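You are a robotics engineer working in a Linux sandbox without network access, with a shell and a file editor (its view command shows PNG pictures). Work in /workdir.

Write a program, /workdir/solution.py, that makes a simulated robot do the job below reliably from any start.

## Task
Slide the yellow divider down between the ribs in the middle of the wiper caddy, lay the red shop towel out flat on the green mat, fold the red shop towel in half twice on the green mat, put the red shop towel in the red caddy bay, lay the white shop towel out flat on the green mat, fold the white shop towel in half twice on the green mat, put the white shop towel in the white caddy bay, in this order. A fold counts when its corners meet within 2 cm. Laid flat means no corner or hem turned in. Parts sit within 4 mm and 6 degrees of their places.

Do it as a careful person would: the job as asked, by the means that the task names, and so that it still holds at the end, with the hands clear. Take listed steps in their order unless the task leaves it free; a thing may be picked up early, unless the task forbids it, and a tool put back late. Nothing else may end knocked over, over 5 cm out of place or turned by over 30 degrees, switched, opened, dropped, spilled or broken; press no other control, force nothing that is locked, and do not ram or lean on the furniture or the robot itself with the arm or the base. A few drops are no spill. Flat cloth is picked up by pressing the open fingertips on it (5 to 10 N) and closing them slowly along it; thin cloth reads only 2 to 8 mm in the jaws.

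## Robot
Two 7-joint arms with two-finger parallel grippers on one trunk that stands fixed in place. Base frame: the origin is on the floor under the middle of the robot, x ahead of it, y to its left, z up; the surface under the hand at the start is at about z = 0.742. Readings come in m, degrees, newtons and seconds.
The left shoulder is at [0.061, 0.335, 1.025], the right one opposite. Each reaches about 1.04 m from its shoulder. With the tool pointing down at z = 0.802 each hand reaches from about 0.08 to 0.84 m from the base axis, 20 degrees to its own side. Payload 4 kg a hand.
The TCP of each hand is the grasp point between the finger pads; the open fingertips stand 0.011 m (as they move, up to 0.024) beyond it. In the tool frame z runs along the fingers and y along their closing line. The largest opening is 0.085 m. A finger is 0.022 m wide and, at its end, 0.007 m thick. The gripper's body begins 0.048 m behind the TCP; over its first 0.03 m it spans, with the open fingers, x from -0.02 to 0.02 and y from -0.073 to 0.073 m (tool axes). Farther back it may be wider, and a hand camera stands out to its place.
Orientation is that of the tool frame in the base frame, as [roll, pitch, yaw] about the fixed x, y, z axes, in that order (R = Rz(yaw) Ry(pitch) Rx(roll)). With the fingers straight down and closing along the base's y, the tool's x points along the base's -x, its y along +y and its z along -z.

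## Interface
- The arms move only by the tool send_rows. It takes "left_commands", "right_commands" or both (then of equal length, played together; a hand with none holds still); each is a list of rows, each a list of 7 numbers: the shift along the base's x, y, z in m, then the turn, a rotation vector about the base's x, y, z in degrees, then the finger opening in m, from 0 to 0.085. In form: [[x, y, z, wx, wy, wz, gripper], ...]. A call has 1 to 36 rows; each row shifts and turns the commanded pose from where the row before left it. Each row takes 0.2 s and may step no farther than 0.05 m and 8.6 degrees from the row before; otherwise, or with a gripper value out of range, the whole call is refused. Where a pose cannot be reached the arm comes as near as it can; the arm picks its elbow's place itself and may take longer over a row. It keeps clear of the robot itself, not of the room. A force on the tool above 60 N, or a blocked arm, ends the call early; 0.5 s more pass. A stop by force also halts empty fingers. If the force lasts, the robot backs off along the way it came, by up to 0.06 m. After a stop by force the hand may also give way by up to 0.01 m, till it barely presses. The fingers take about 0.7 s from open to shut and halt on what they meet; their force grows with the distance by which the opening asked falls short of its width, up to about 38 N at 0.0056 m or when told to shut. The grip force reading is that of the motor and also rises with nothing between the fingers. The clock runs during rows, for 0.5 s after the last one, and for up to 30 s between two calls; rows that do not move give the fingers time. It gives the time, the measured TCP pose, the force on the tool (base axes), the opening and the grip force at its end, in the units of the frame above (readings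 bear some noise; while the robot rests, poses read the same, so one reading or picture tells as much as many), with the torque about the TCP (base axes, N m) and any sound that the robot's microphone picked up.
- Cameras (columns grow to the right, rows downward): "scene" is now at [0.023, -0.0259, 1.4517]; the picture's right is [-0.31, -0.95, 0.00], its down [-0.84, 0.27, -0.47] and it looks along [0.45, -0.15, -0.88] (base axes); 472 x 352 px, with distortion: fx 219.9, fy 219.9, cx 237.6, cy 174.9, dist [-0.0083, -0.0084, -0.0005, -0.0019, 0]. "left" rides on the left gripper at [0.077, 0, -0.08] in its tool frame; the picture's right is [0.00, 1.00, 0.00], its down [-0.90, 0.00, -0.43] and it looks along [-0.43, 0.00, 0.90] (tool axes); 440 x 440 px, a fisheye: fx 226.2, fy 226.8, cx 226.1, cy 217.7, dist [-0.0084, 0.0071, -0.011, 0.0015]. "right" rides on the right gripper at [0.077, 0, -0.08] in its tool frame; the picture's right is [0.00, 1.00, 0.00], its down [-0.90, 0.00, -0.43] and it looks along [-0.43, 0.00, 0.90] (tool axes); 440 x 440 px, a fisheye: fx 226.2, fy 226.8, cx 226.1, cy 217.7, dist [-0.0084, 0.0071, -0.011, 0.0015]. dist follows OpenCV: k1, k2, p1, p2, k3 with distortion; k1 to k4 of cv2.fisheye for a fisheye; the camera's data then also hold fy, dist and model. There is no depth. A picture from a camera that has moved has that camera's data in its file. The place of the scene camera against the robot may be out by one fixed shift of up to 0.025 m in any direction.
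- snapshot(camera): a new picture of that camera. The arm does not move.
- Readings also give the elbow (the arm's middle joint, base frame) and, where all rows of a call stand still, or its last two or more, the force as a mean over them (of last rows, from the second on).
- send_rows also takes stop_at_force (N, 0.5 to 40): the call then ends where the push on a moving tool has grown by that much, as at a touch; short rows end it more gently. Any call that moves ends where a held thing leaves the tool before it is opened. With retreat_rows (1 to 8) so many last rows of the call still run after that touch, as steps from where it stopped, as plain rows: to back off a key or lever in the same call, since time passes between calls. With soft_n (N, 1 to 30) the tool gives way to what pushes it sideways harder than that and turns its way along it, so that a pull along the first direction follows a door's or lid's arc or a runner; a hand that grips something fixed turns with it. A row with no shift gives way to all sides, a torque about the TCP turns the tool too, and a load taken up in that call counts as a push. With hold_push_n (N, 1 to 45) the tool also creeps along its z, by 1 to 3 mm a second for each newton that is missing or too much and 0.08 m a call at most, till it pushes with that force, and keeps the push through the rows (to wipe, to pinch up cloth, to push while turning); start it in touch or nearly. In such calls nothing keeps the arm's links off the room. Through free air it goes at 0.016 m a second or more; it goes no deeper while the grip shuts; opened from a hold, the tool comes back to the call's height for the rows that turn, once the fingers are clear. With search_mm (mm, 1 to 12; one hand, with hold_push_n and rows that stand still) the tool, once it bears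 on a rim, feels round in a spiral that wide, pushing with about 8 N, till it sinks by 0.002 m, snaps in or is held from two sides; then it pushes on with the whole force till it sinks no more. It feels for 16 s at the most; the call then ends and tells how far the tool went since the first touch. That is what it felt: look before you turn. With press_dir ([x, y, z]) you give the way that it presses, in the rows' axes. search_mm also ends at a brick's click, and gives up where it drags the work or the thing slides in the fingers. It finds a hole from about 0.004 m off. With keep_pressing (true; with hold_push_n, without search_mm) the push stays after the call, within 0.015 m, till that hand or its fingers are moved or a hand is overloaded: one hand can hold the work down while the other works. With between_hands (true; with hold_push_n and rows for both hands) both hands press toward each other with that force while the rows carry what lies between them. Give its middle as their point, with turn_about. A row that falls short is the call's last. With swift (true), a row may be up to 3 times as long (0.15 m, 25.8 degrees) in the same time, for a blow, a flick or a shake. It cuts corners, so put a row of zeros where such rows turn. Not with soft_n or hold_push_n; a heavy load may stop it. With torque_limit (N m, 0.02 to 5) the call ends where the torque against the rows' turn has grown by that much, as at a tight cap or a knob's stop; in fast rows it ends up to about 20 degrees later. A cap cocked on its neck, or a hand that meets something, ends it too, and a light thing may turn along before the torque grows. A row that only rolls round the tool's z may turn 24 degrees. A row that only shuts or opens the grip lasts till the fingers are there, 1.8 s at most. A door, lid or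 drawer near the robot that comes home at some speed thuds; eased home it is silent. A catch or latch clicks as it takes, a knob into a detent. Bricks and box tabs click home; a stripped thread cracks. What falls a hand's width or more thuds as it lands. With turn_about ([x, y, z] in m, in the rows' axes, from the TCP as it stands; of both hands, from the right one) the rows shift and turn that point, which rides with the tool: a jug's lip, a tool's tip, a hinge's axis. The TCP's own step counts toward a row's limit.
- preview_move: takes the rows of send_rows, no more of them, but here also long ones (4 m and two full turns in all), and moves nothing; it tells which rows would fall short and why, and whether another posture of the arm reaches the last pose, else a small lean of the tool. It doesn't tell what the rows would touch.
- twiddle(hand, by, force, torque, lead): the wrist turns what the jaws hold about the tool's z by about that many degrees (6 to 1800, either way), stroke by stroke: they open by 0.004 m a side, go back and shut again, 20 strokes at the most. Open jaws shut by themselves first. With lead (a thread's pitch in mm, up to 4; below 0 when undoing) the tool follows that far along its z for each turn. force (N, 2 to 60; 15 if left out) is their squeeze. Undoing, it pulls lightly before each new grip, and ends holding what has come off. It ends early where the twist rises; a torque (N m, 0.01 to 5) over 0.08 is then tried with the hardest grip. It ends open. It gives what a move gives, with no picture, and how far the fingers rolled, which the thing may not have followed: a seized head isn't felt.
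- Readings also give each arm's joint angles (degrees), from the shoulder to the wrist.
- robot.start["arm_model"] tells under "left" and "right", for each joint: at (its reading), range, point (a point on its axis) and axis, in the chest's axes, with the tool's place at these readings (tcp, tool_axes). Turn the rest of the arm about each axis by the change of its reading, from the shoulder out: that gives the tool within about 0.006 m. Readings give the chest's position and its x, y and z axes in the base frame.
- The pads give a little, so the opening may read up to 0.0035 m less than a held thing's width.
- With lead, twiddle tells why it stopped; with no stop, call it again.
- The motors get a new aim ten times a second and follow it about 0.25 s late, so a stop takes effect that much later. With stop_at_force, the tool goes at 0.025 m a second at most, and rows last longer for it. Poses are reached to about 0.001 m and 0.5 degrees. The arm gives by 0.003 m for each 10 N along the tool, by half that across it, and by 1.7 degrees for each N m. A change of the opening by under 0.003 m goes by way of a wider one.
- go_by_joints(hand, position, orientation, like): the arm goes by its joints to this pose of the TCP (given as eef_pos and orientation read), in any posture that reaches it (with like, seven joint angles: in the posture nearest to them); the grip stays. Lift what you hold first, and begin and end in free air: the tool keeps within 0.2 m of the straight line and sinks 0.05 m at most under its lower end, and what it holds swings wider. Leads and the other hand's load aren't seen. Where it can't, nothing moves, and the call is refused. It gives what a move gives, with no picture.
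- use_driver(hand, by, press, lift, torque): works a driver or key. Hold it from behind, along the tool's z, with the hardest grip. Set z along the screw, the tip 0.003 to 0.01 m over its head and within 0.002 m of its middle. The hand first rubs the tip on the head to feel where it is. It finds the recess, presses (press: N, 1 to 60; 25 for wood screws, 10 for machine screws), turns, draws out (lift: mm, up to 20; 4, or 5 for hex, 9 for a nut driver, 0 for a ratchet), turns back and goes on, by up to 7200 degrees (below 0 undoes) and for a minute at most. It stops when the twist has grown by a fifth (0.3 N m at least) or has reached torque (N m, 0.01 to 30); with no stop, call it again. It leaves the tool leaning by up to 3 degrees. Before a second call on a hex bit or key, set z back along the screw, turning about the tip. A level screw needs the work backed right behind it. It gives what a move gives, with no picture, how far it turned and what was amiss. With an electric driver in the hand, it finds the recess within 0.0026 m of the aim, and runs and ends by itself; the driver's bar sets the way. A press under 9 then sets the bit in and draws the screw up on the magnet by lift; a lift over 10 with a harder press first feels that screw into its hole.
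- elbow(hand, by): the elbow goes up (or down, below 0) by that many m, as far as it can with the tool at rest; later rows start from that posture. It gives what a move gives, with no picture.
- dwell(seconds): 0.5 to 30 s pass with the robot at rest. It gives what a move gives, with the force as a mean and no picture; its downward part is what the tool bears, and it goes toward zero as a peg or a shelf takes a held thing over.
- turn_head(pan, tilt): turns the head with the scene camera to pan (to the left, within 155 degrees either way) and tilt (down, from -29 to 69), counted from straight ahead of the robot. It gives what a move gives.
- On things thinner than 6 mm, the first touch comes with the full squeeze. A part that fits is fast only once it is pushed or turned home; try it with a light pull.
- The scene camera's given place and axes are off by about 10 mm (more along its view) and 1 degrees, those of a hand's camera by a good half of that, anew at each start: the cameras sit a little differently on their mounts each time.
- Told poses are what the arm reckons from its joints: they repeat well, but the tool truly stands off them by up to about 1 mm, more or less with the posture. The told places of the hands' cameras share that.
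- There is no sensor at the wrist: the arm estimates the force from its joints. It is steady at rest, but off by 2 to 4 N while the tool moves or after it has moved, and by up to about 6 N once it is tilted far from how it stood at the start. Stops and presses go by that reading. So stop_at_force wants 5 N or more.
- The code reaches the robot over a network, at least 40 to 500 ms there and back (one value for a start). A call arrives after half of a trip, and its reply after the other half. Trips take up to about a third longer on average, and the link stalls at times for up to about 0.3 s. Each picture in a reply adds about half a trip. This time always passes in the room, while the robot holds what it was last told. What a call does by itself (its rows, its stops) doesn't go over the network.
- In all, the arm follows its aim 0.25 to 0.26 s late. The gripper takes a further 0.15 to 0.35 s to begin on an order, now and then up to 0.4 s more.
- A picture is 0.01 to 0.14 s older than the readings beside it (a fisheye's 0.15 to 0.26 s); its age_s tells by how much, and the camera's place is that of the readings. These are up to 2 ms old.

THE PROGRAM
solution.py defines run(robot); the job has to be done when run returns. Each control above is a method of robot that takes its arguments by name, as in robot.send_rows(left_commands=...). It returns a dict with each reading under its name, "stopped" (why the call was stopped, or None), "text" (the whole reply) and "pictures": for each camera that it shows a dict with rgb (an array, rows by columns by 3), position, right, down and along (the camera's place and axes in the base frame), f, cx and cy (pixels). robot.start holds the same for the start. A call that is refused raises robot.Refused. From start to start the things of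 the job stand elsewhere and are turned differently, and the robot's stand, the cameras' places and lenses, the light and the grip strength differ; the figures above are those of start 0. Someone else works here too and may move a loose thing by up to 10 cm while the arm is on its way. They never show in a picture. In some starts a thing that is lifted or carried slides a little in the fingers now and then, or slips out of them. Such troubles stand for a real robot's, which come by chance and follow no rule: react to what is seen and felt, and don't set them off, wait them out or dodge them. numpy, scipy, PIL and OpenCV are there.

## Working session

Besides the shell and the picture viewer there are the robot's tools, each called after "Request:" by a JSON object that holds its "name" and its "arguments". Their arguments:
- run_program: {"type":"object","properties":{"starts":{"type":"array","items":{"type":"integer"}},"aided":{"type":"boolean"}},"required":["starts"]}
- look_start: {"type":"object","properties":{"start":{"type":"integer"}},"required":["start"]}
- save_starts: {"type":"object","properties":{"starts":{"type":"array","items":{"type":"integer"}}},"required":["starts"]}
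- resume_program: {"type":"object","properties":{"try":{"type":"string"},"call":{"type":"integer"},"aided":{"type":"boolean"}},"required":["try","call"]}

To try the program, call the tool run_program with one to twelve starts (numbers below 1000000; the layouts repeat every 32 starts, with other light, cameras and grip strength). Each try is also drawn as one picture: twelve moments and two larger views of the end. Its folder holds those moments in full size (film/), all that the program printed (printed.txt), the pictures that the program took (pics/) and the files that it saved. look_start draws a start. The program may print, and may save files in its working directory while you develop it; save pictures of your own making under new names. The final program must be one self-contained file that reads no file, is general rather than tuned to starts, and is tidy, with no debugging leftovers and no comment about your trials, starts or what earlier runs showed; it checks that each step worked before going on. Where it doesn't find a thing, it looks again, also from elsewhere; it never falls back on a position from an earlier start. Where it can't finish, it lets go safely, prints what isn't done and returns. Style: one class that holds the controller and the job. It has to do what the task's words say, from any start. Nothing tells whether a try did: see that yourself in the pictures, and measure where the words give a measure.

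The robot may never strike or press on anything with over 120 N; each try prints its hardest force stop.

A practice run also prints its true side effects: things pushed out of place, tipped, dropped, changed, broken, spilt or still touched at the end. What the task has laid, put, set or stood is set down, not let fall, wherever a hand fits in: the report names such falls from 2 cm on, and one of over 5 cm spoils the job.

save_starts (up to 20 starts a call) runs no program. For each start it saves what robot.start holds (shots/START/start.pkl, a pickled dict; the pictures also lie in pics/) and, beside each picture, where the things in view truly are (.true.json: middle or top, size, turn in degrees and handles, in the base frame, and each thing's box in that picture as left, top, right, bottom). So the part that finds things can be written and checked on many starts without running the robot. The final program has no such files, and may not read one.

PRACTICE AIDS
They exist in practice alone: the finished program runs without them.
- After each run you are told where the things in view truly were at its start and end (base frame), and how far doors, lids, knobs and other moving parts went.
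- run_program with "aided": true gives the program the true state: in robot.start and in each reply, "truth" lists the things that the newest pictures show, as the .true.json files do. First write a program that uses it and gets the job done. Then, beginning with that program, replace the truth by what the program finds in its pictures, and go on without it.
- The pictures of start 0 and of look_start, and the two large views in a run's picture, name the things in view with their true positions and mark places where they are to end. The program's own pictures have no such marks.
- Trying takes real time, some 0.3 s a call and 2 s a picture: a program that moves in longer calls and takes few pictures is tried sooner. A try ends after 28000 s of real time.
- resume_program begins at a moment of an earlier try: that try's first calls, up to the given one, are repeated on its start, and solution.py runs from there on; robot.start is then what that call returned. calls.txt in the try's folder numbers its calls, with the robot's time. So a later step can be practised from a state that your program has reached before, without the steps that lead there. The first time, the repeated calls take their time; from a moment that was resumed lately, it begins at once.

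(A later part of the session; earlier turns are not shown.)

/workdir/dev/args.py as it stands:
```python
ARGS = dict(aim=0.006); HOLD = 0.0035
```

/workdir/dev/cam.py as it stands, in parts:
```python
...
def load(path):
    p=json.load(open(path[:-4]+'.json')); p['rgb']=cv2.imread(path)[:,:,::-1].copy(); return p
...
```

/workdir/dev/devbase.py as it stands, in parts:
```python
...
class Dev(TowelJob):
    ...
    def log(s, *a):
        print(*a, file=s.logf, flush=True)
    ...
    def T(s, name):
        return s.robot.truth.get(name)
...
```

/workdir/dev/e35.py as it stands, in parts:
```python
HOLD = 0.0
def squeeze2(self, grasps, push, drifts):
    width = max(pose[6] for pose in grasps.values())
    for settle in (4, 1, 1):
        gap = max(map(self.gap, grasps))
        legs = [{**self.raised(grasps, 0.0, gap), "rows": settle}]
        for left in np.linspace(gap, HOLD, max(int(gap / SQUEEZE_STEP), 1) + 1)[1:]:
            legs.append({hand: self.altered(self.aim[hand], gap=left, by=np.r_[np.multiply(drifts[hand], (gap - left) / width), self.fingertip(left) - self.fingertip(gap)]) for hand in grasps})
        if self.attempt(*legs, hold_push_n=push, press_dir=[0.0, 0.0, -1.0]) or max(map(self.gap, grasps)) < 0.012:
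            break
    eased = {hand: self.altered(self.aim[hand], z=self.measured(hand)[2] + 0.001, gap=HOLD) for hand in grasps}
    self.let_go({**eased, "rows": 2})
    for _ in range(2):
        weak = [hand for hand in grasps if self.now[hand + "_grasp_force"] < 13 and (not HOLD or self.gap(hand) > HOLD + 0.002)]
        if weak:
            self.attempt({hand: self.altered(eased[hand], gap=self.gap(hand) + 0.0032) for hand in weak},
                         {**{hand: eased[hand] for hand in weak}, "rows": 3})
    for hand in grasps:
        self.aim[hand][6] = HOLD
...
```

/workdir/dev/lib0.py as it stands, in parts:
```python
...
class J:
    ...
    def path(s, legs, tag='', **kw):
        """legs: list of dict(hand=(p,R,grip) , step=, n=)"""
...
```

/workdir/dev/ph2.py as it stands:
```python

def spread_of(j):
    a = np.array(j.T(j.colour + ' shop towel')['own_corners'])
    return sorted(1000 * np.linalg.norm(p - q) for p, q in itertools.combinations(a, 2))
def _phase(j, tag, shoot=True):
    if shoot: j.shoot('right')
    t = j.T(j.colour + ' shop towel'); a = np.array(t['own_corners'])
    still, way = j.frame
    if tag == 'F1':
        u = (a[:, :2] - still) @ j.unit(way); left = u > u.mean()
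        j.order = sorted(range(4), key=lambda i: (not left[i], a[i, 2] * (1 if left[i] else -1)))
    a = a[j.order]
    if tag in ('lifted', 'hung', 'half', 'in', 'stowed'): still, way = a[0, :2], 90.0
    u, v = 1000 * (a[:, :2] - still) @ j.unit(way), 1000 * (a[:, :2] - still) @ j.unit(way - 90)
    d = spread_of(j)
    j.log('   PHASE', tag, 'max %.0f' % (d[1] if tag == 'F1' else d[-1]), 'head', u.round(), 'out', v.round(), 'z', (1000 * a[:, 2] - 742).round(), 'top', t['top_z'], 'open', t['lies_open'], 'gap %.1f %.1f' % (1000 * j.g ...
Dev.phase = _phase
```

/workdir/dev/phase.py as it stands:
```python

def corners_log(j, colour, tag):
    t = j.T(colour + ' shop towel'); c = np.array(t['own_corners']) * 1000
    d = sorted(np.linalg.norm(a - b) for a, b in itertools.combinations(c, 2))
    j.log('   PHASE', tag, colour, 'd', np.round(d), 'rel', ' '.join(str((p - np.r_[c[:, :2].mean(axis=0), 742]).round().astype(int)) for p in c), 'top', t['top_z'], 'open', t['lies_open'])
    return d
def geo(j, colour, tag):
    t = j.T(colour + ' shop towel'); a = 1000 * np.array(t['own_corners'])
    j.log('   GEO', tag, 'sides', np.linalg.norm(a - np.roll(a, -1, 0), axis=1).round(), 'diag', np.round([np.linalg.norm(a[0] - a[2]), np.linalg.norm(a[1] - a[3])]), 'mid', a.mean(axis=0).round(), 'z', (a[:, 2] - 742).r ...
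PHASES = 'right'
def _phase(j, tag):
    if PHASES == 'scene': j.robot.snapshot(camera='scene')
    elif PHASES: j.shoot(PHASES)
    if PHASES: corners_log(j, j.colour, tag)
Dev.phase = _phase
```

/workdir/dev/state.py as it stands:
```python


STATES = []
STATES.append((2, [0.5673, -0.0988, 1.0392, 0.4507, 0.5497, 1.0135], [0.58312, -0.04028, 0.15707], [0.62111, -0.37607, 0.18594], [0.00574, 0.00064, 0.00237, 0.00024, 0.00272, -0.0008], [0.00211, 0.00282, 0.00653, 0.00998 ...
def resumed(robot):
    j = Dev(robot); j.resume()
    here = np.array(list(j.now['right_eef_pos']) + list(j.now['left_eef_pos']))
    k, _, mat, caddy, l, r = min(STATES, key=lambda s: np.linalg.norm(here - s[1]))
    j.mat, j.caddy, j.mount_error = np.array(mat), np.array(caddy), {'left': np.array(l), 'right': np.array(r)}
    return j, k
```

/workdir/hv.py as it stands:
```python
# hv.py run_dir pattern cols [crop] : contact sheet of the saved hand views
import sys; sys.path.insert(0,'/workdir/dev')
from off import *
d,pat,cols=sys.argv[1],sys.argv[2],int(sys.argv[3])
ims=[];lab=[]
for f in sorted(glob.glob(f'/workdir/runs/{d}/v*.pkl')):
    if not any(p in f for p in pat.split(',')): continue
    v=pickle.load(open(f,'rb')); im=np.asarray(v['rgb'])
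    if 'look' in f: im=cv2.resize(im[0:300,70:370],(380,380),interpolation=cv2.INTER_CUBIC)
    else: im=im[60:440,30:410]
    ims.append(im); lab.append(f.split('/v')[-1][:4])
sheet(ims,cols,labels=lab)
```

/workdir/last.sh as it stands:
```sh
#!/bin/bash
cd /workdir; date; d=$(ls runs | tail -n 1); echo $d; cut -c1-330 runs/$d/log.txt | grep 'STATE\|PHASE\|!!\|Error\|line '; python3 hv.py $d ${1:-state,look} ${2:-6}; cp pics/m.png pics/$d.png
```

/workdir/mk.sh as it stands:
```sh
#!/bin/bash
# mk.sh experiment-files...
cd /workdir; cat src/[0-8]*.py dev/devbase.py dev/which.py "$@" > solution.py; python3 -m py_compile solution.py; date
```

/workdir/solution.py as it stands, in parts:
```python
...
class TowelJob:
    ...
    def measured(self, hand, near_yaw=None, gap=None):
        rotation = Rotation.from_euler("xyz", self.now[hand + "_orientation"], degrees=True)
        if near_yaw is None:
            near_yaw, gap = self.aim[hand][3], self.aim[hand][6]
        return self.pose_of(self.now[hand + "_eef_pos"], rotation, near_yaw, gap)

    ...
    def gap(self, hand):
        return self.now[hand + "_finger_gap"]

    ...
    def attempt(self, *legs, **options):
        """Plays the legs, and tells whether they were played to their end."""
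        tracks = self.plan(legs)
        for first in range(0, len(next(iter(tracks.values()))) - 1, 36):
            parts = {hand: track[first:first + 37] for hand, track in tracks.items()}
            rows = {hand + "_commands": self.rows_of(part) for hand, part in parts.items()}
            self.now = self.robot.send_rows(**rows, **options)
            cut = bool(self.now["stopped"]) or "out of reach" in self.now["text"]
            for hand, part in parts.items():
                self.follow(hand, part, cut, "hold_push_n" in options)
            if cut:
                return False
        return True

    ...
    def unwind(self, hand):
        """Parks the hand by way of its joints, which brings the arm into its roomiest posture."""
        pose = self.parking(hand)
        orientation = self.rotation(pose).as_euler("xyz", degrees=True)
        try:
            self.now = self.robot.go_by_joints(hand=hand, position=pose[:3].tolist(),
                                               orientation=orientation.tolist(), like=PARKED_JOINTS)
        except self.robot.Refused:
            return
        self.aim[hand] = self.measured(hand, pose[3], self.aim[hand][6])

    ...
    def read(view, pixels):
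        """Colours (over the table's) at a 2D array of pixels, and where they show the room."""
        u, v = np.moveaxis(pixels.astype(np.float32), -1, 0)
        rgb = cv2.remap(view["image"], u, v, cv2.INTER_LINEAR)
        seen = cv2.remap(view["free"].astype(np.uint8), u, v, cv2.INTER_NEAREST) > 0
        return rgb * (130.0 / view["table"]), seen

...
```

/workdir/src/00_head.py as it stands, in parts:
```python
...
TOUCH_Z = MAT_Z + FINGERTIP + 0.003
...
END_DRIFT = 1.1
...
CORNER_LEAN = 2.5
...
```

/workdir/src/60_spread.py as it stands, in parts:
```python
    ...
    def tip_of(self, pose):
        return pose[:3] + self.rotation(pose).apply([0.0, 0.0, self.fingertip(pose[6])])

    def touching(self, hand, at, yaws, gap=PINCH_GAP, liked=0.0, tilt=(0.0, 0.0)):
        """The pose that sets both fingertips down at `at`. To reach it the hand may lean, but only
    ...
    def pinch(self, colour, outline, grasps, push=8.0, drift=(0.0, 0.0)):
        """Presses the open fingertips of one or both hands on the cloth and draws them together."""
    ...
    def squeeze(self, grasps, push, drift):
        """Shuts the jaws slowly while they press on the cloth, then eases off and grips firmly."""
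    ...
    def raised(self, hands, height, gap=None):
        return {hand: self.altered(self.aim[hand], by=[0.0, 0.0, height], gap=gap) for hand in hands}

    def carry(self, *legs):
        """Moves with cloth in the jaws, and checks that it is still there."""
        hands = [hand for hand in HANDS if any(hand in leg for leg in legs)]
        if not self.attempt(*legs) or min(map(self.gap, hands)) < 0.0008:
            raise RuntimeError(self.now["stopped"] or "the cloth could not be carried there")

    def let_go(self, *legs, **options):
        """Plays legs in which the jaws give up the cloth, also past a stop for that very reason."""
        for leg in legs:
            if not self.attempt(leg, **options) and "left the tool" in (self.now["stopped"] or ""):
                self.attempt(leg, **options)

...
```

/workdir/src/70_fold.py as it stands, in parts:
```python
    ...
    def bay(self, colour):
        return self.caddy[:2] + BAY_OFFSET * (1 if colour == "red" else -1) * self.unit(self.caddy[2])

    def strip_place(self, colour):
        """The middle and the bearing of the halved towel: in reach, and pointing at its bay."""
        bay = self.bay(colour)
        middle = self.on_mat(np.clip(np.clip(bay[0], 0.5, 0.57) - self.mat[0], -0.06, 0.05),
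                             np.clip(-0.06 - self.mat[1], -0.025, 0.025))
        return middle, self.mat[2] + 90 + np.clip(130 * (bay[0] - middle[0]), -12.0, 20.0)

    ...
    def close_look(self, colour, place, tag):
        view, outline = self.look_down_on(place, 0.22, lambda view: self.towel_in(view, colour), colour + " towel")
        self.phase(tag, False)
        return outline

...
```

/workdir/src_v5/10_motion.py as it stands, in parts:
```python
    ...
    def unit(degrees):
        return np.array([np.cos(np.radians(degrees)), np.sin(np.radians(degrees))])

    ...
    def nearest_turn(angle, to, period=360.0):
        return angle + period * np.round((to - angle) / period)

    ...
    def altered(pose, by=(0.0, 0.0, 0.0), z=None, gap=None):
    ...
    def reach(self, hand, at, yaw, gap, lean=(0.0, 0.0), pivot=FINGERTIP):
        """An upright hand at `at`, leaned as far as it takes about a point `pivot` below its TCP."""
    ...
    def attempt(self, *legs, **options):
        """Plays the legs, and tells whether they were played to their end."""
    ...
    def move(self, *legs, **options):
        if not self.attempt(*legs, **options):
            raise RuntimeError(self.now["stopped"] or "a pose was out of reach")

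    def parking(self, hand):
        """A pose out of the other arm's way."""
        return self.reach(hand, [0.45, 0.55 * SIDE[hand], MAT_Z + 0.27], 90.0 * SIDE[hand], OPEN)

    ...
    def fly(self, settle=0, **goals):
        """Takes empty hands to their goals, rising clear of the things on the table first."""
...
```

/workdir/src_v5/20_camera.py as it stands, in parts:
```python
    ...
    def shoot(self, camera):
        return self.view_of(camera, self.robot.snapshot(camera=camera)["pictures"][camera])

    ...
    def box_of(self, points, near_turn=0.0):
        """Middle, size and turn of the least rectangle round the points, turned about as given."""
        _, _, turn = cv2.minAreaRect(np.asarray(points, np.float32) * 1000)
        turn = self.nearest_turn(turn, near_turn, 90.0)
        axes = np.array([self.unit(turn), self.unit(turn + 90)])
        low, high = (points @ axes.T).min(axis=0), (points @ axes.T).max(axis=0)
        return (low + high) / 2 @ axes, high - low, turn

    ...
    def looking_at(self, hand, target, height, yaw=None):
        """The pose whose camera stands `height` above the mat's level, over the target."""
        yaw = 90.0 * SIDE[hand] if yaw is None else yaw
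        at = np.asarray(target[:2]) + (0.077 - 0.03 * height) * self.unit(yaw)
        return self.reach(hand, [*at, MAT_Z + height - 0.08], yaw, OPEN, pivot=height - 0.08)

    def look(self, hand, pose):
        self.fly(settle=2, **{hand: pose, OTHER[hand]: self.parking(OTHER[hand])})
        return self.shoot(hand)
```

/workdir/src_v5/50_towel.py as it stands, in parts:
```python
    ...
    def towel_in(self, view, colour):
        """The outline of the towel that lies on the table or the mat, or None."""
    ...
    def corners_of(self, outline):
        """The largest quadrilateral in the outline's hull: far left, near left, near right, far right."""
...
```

View /workdir/pics/m.png

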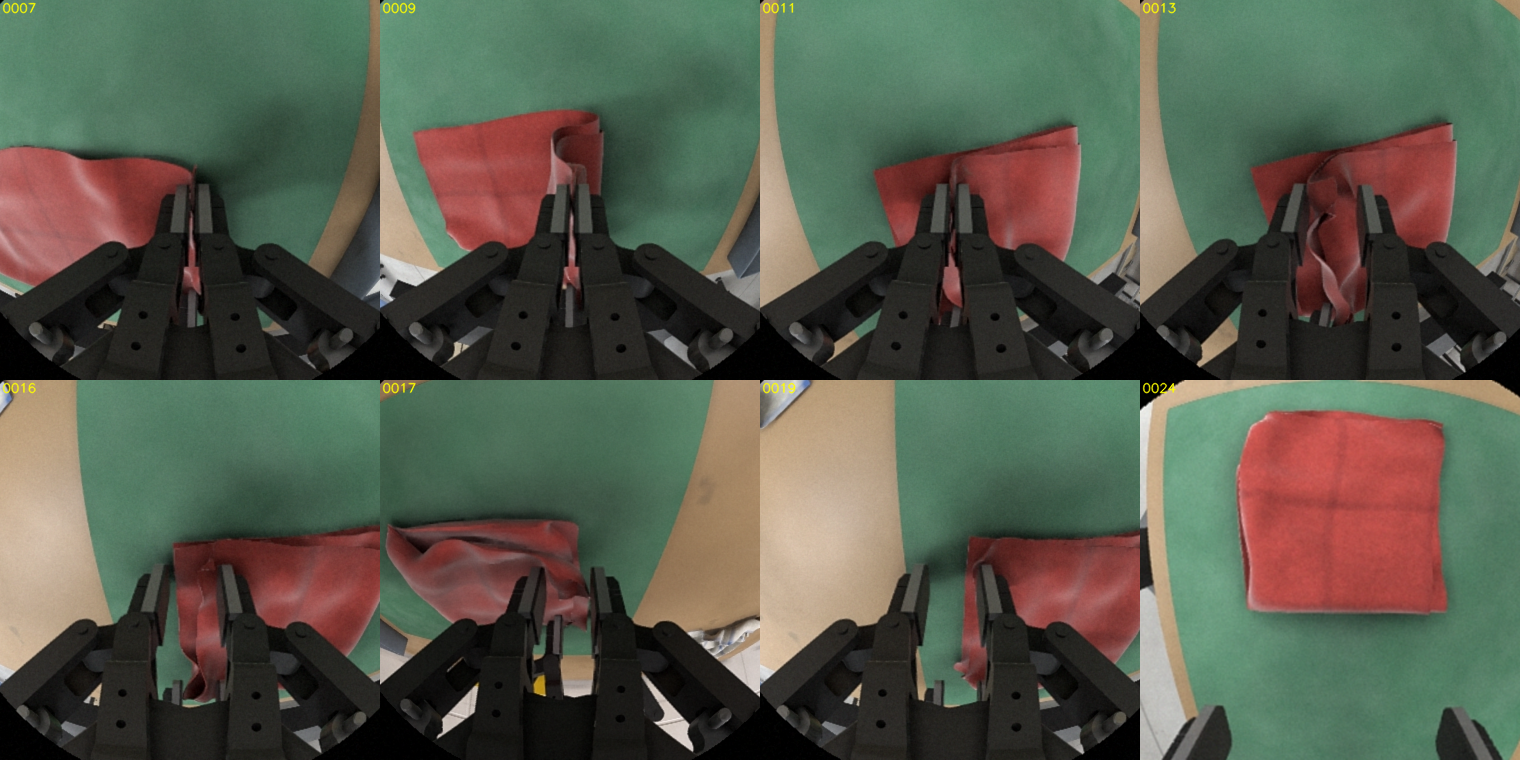

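```bash
cd /workdir; tail -n 1 runs/058_start2/calls.txt; cat > dev/e37.py <<'EOF'
def crimp(j, tip, way, gap=0.04, inside=0.006, to=0.012, push=8):
    outward = j.unit(way)
    def pose(g, back=0.0, up=0.0):
        p = j.touching('right', tip - (inside + gap - g / 2 + back) * outward, [way - 270], g, tilt=1.5 * outward)
        return {'right': j.altered(p, by=[0, 0, up + 0.001])}
    j.fly(**pose(gap, 0.03, 0.03), left=j.parking('left'))
    j.move({**pose(gap, 0.02, 0.005), 'step': 0.01}, {**pose(gap, 0.0, 0.001), 'step': 0.005})
    j.attempt({**pose(gap), 'rows': 3}, {**pose(to), 'rows': 6, 'ramp': True}, {'rows': 3}, hold_push_n=push)
    j.phase('crimped')
    j.attempt({**pose(gap), 'rows': 6, 'ramp': True}, {'rows': 3}, hold_push_n=push)
    j.phase('eased')
    j.let_go({**pose(gap, 0.0, 0.04), 'step': 0.01})
    j.phase('up')

def stow2(j, colour, outline, gap=0.05, beyond=0.003, push=11.0, tilt=0.0):
    way = j.box_of(outline, j.strip_place(colour)[1] - 90)[2] + 45
    outward = j.unit(way)
    ahead = outline @ outward
    tip = outline[ahead > ahead.max() - 0.012].mean(axis=0)
    tip += (ahead.max() - tip @ outward) * outward
    grasp = j.touching("right", tip + (beyond - gap / 2) * outward, [way - 270], gap, tilt=CORNER_LEAN * outward)
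    j.pinch(colour, outline, {"right": grasp}, push, -END_DRIFT * (gap / 2 - 0.003) * outward)
    j.phase('taken')
    start = j.tip_of(j.aim["right"])[:2]
    heading = j.nearest_turn(j.caddy[2] + 45, 45.0 if colour == "red" else 135.0, 90)
    def pose(at, way, height, tilt, gap=HOLD):
        return {"right": j.reach("right", [*at, TOUCH_Z + height], way - 270, gap, tilt * j.unit(way))}
    def over_bay(ahead, *rest):
        return pose(j.bay(colour) + ahead * j.unit(heading), heading, *rest)
    j.carry({**pose(start - 0.005 * outward, way, 0.04, 0), "step": 0.012})
    j.phase('lifted')
    j.carry({**pose(start - 0.04 * outward, way, 0.14, 0), "step": 0.02},
               {**pose(start - 0.07 * outward, way, 0.24, 0), "step": 0.02},
               {**over_bay(-0.09, 0.25, 0), "step": 0.025}, {"rows": 3})
    j.phase('hung')
    j.carry({**over_bay(-0.085, 0.16, 0), "step": 0.015}, {**over_bay(-0.025, 0.1, tilt), "step": 0.012})
    j.phase('half')
    j.carry({**over_bay(0.04, 0.035, tilt), "step": 0.012}, {**over_bay(0.062, 0.004, 0), "step": 0.008})
    j.phase('in')
    j.let_go({**over_bay(0.074, 0.004, 0, 0.03), "rows": 5, "ramp": True}, {**over_bay(0.074, 0.06, 0, 0.03), "step": 0.01})
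    j.look("right", j.looking_at("right", j.bay(colour), 0.22))
    j.phase('stowed', False)

def run(robot):
    j, k = resumed(robot)
    j.colour = colour = 'red'
    try:
        o = j.towel_in(j.shoot('right'), colour)
        c = j.corners_of(o); j.frame = c[0], 90.0; j.order = [0, 3, 1, 2]; j.phase('F2', False)
        a = np.array(j.T('red shop towel')['own_corners'])
        top = a[np.argmax(a[:, 2])]
        crimp(j, top[:2] + 0.005 * j.unit(70) - 0.006 * j.unit(-20), 70.0)
        o = j.close_look(colour, c.mean(axis=0), 'F2')
        stow2(j, colour, o, **ARGS)
    except Exception:
        j.log(traceback.format_exc())
EOF
echo "ARGS = dict(); HOLD = 0.0" > dev/args.py; ./mk.sh dev/state.py dev/phase.py dev/ph2.py dev/e35.py dev/e37.py dev/args.py
```

```text
137 324.4 s snapshot
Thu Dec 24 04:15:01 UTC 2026
```

Request:
{"name": "resume_program", "arguments": {"try": "058_start2", "call": 137, "aided": true}}

```text
start 2: the program ran to its end; ended at 349 s after 14 calls; force stops 0; side effects: shop wiper is still touched; picture: runs/059_start2/film.png
truly, at the start (base frame, m): yellow divider middle [0.848, -0.038, 0.774], turned -89.0 degrees; red shop towel middle [0.525, 0.362, 0.754], its own corners [[0.45, 0.425, 0.747], [0.475, 0.34, 0.766], [0.622, 0.301, 0.741], [0.58, 0.447, 0.741]], 27% lying open; green mat top [0.583, -0.04, 0.742], turned -90.0 degrees; red caddy bay top [0.72, -0.375, 0.744], turned -90.0 degrees; white shop towel middle [0.758, 0.326, 0.751], its own corners [[0.697, 0.214, 0.742], [0.844, 0.247, 0.741], [0.828, 0.402, 0.74], [0.708, 0.394, 0.759]], 33% lying open; white caddy bay top [0.52, -0.375, 0.744], turned -90.0 degrees; wiper caddy middle [0.62, -0.375, 0.762], turned -90.0 degrees
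truly, at the end (base frame, m): yellow divider middle [0.848, -0.038, 0.774], turned -89.0 degrees; red shop towel middle [0.548, 0.048, 0.747], its own corners [[0.609, 0.111, 0.743], [0.617, 0.122, 0.754], [0.618, 0.119, 0.745], [0.613, 0.11, 0.743]], 27% lying open; green mat top [0.583, -0.04, 0.742], turned -90.0 degrees; red caddy bay top [0.72, -0.375, 0.744], turned -90.0 degrees; white shop towel middle [0.758, 0.326, 0.751], its own corners [[0.701, 0.207, 0.741], [0.844, 0.247, 0.741], [0.828, 0.402, 0.74], [0.707, 0.394, 0.76]], 34% lying open; white caddy bay top [0.52, -0.375, 0.744], turned -90.0 degrees; divider rest middle [0.848, -0.038, 0.751], turned -89.0 degrees
```

```bash
cd /workdir; ./last.sh phase,look 5
```

```text
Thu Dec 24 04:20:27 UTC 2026
059_start2
   PHASE F2 max 17 head [-14. -13.  -9.  -2.] out [-10.  -7.  -6.  -1.] z [ 1.  2. 17.  8.] top 0.765 open 0.27 gap 85.1 85.1
   PHASE crimped max 6 head [-21. -22. -21. -23.] out [-14. -11.  -8.  -8.] z [0. 1. 2. 1.] top 0.764 open 0.26 gap 85.1 10.8
   PHASE eased max 18 head [-15. -16.  -2. -13.] out [-11.  -8.   1.  -4.] z [0. 1. 0. 1.] top 0.764 open 0.27 gap 85.1 40.3
   PHASE up max 16 head [-15. -16.  -4. -10.] out [-10.  -6.  -2.  -2.] z [ 1.  1. 10.  2.] top 0.764 open 0.27 gap 85.1 40.0
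   PHASE F2 max 16 head [-15. -16.  -4. -10.] out [-10.  -6.  -2.  -2.] z [ 1.  1. 10.  2.] top 0.764 open 0.27 gap 85.1 85.1
  File "solution.py", line 1505, in run
  File "solution.py", line 1473, in stow2
  File "solution.py", line 896, in pinch
  File "solution.py", line 1383, in squeeze2
IndexError: only integers, slices (`:`), ellipsis (`...`), numpy.newaxis (`None`) and integer or boolean arrays are valid indices
```

View /workdir/pics/m.png

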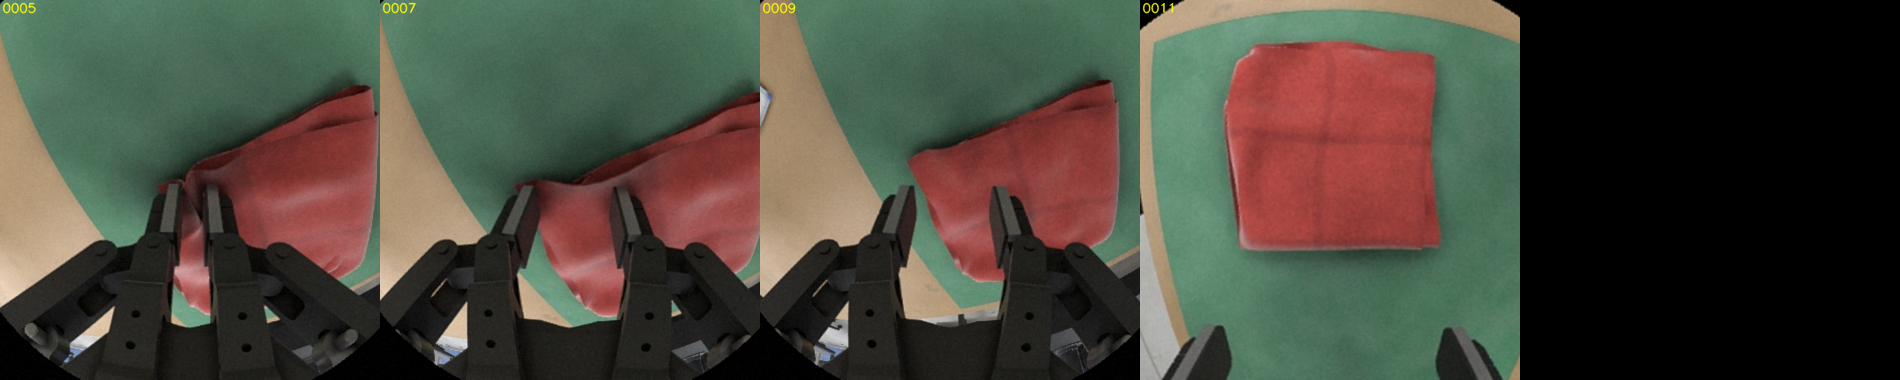

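```bash
cd /workdir; cat > dev/e37.py <<'EOF'
def corner_pinch(j, colour, outline, gap=0.046, inside=0.007, push=9.0):
    way = j.box_of(outline, j.strip_place(colour)[1] - 90)[2] + 45
    outward = j.unit(way)
    ahead = outline @ outward
    tip = outline[ahead > ahead.max() - 0.012].mean(axis=0)
    tip += (ahead.max() - tip @ outward) * outward
    grasp = j.touching("right", tip - (inside + gap / 2) * outward, [way - 270], gap, tilt=1.5 * outward)
    j.fly(right=j.altered(grasp, by=[*(-0.03 * outward), 0.03]), left=j.parking('left'))
    j.move({'right': j.altered(grasp, by=[*(-0.02 * outward), 0.006]), 'step': 0.01}, {'right': j.altered(grasp, by=[0, 0, 0.002]), 'step': 0.005})
    j.squeeze({'right': grasp}, push, {'right': -(gap / 2 - 0.003) * outward})
    j.phase('taken')
    return way

def tidy(j, colour, outline, **k):
    way = corner_pinch(j, colour, outline, **k)
    j.let_go({'right': j.altered(j.aim['right'], by=[*(0.012 * j.unit(way)), 0.004], gap=0.03), 'rows': 5, 'ramp': True}, {'rows': 1})
    j.let_go({**j.raised(['right'], 0.04), 'step': 0.01})
    return j.close_look(colour, outline.mean(axis=0), 'F2')

def stow2(j, colour, outline, tilt=0.0, **k):
    way = corner_pinch(j, colour, outline, **k)
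    outward = j.unit(way)
    start = j.tip_of(j.aim["right"])[:2]
    heading = j.nearest_turn(j.caddy[2] + 45, 45.0 if colour == "red" else 135.0, 90)
    def pose(at, way, height, tilt, gap=HOLD):
        return {"right": j.reach("right", [*at, TOUCH_Z + height], way - 270, gap, tilt * j.unit(way))}
    def over_bay(ahead, *rest):
        return pose(j.bay(colour) + ahead * j.unit(heading), heading, *rest)
    j.carry({**pose(start - 0.005 * outward, way, 0.04, 0), "step": 0.012})
    j.phase('lifted')
    j.carry({**pose(start - 0.04 * outward, way, 0.14, 0), "step": 0.02},
               {**pose(start - 0.07 * outward, way, 0.24, 0), "step": 0.02},
               {**over_bay(-0.09, 0.25, 0), "step": 0.025}, {"rows": 3})
    j.phase('hung')
    j.carry({**over_bay(-0.085, 0.16, 0), "step": 0.015}, {**over_bay(-0.025, 0.1, tilt), "step": 0.012})
    j.phase('half')
    j.carry({**over_bay(0.04, 0.035, tilt), "step": 0.012}, {**over_bay(0.058, 0.006, 0), "step": 0.008})
    j.phase('in')
    j.let_go({**over_bay(0.07, 0.006, 0, 0.03), "rows": 5, "ramp": True}, {**over_bay(0.07, 0.06, 0, 0.03), "step": 0.01})
    j.look("right", j.looking_at("right", j.bay(colour), 0.22))
    j.phase('stowed', False)

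def run(robot):
    j, k = resumed(robot)
    j.colour = colour = 'red'
    try:
        o = j.towel_in(j.shoot('right'), colour)
        c = j.corners_of(o); j.frame = c[0], 90.0; j.order = [0, 3, 1, 2]; j.phase('F2', False)
        o = tidy(j, colour, o)
        stow2(j, colour, o, **ARGS)
    except Exception:
        j.log(traceback.format_exc())
EOF
echo "ARGS = dict(); HOLD = 0.0" > dev/args.py; ./mk.sh dev/state.py dev/phase.py dev/ph2.py dev/e35.py dev/e37.py dev/args.py
```

```text
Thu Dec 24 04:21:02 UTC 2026
```

Request:
{"name": "resume_program", "arguments": {"try": "058_start2", "call": 137, "aided": true}}

```text
start 2: the program ran to its end; ended at 340 s after 8 calls; force stops 0; side effects: shop wiper is still touched; picture: runs/060_start2/film.png
truly, at the start (base frame, m): yellow divider middle [0.848, -0.038, 0.774], turned -89.0 degrees; red shop towel middle [0.525, 0.362, 0.754], its own corners [[0.45, 0.425, 0.747], [0.475, 0.34, 0.766], [0.622, 0.301, 0.741], [0.58, 0.447, 0.741]], 27% lying open; green mat top [0.583, -0.04, 0.742], turned -90.0 degrees; red caddy bay top [0.72, -0.375, 0.744], turned -90.0 degrees; white shop towel middle [0.758, 0.326, 0.751], its own corners [[0.697, 0.214, 0.742], [0.844, 0.247, 0.741], [0.828, 0.402, 0.74], [0.708, 0.394, 0.759]], 33% lying open; white caddy bay top [0.52, -0.375, 0.744], turned -90.0 degrees; wiper caddy middle [0.62, -0.375, 0.762], turned -90.0 degrees
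truly, at the end (base frame, m): yellow divider middle [0.848, -0.038, 0.774], turned -89.0 degrees; red shop towel middle [0.545, 0.048, 0.748], its own corners [[0.602, 0.104, 0.743], [0.608, 0.113, 0.742], [0.6, 0.107, 0.743], [0.6, 0.1, 0.744]], 25% lying open; green mat top [0.583, -0.04, 0.742], turned -90.0 degrees; red caddy bay top [0.72, -0.375, 0.744], turned -90.0 degrees; white shop towel middle [0.758, 0.326, 0.751], its own corners [[0.701, 0.207, 0.741], [0.844, 0.247, 0.741], [0.828, 0.402, 0.74], [0.707, 0.394, 0.76]], 34% lying open; white caddy bay top [0.52, -0.375, 0.744], turned -90.0 degrees; divider rest middle [0.848, -0.038, 0.751], turned -89.0 degrees
```

```bash
cd /workdir; ./last.sh phase,look 4
```

```text
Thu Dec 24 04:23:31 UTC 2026
060_start2
   PHASE F2 max 17 head [-14. -13.  -9.  -2.] out [-10.  -7.  -6.  -1.] z [ 1.  2. 17.  8.] top 0.765 open 0.27 gap 85.1 85.1
   PHASE taken max 7 head [-32. -33. -26. -28.] out [-26. -24. -24. -24.] z [0. 1. 1. 1.] top 0.769 open 0.25 gap 85.1 2.0
  File "solution.py", line 1500, in run
  File "solution.py", line 1467, in tidy
  File "solution.py", line 933, in let_go
  File "solution.py", line 189, in attempt
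```

View /workdir/pics/m.png

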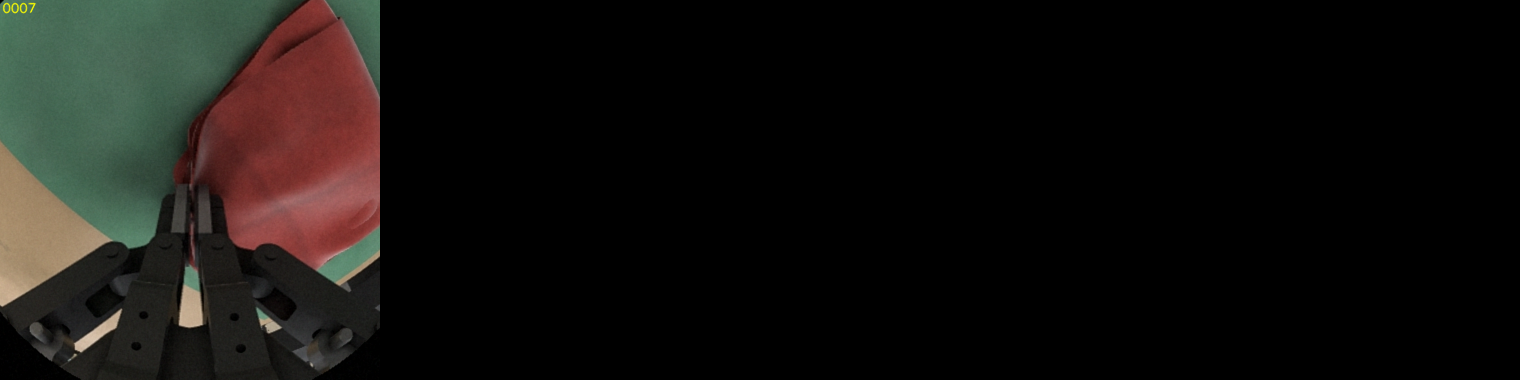

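```bash
cd /workdir; cat > dev/mock.py <<'EOF'
"""Smoke test: python3 dev/mock.py view.pkl  (plays solution.py against a robot that follows its rows and always shows that picture)"""
import sys, pickle, os, copy, numpy as np
from scipy.spatial.transform import Rotation as R
v = pickle.load(open(sys.argv[1], 'rb'))
class Mock:
    class Refused(Exception): pass
    def __init__(s):
        s.now = copy.deepcopy(v['now']); s.now.update(text='', stopped=None, truth=list(v['truth'].values())); s.start = s.reply()
    def reply(s, **k): return dict(copy.deepcopy(s.now), **k)
    def send_rows(s, **k):
        for h in ('left', 'right'):
            rows = k.get(h + '_commands', [])
            assert len(rows) <= 36
            for r in rows:
                assert np.linalg.norm(r[:3]) <= 0.05 and np.linalg.norm(r[3:6]) <= 8.6 and 0 <= r[6] <= 0.085, r
                s.now[h + '_eef_pos'] = list(np.add(s.now[h + '_eef_pos'], r[:3]))
                s.now[h + '_orientation'] = list((R.from_rotvec(r[3:6], degrees=True) * R.from_euler('xyz', s.now[h + '_orientation'], degrees=True)).as_euler('xyz', degrees=True))
                s.now[h + '_finger_gap'] = max(r[6], 0.003); s.now[h + '_grasp_force'] = 30.0 if r[6] < 0.004 else 0.0
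        s.now['t'] += 0.5 + 0.2 * max(len(k.get(h + '_commands', [])) for h in ('left', 'right'))
        return s.reply()
    def snapshot(s, camera): return s.reply(pictures={camera: {k: v[k] for k in ('rgb', 'position', 'right', 'down', 'along', 'f', 'fy', 'cx', 'cy', 'dist', 'model')}})
    def dwell(s, **k): return s.reply()
    def go_by_joints(s, hand, position, orientation, like):
        s.now[hand + '_eef_pos'], s.now[hand + '_orientation'] = position, orientation
        return s.reply()
ns = {}; src = open('/workdir/solution.py').read(); os.makedirs('/tmp/mock', exist_ok=True); os.chdir('/tmp/mock')
exec(compile(src, 'solution.py', 'exec'), ns)
m = Mock(); ns['run'](m); print('mock time', round(m.now['t'] - v['now']['t']))
if os.path.exists('log.txt'): os.system("grep -A12 Traceback log.txt | cut -c1-160; grep -c PHASE log.txt; rm -f *")
EOF
sed -i "s/'rows': 5, 'ramp': True}, {'rows': 1})/'rows': 5, 'ramp': True})/" dev/e37.py; ./mk.sh dev/state.py dev/phase.py dev/ph2.py dev/e35.py dev/e37.py dev/args.py; python3 dev/mock.py runs/058_start2/v0024*
```

```text
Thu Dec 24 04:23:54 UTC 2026
9
mock time 52
```

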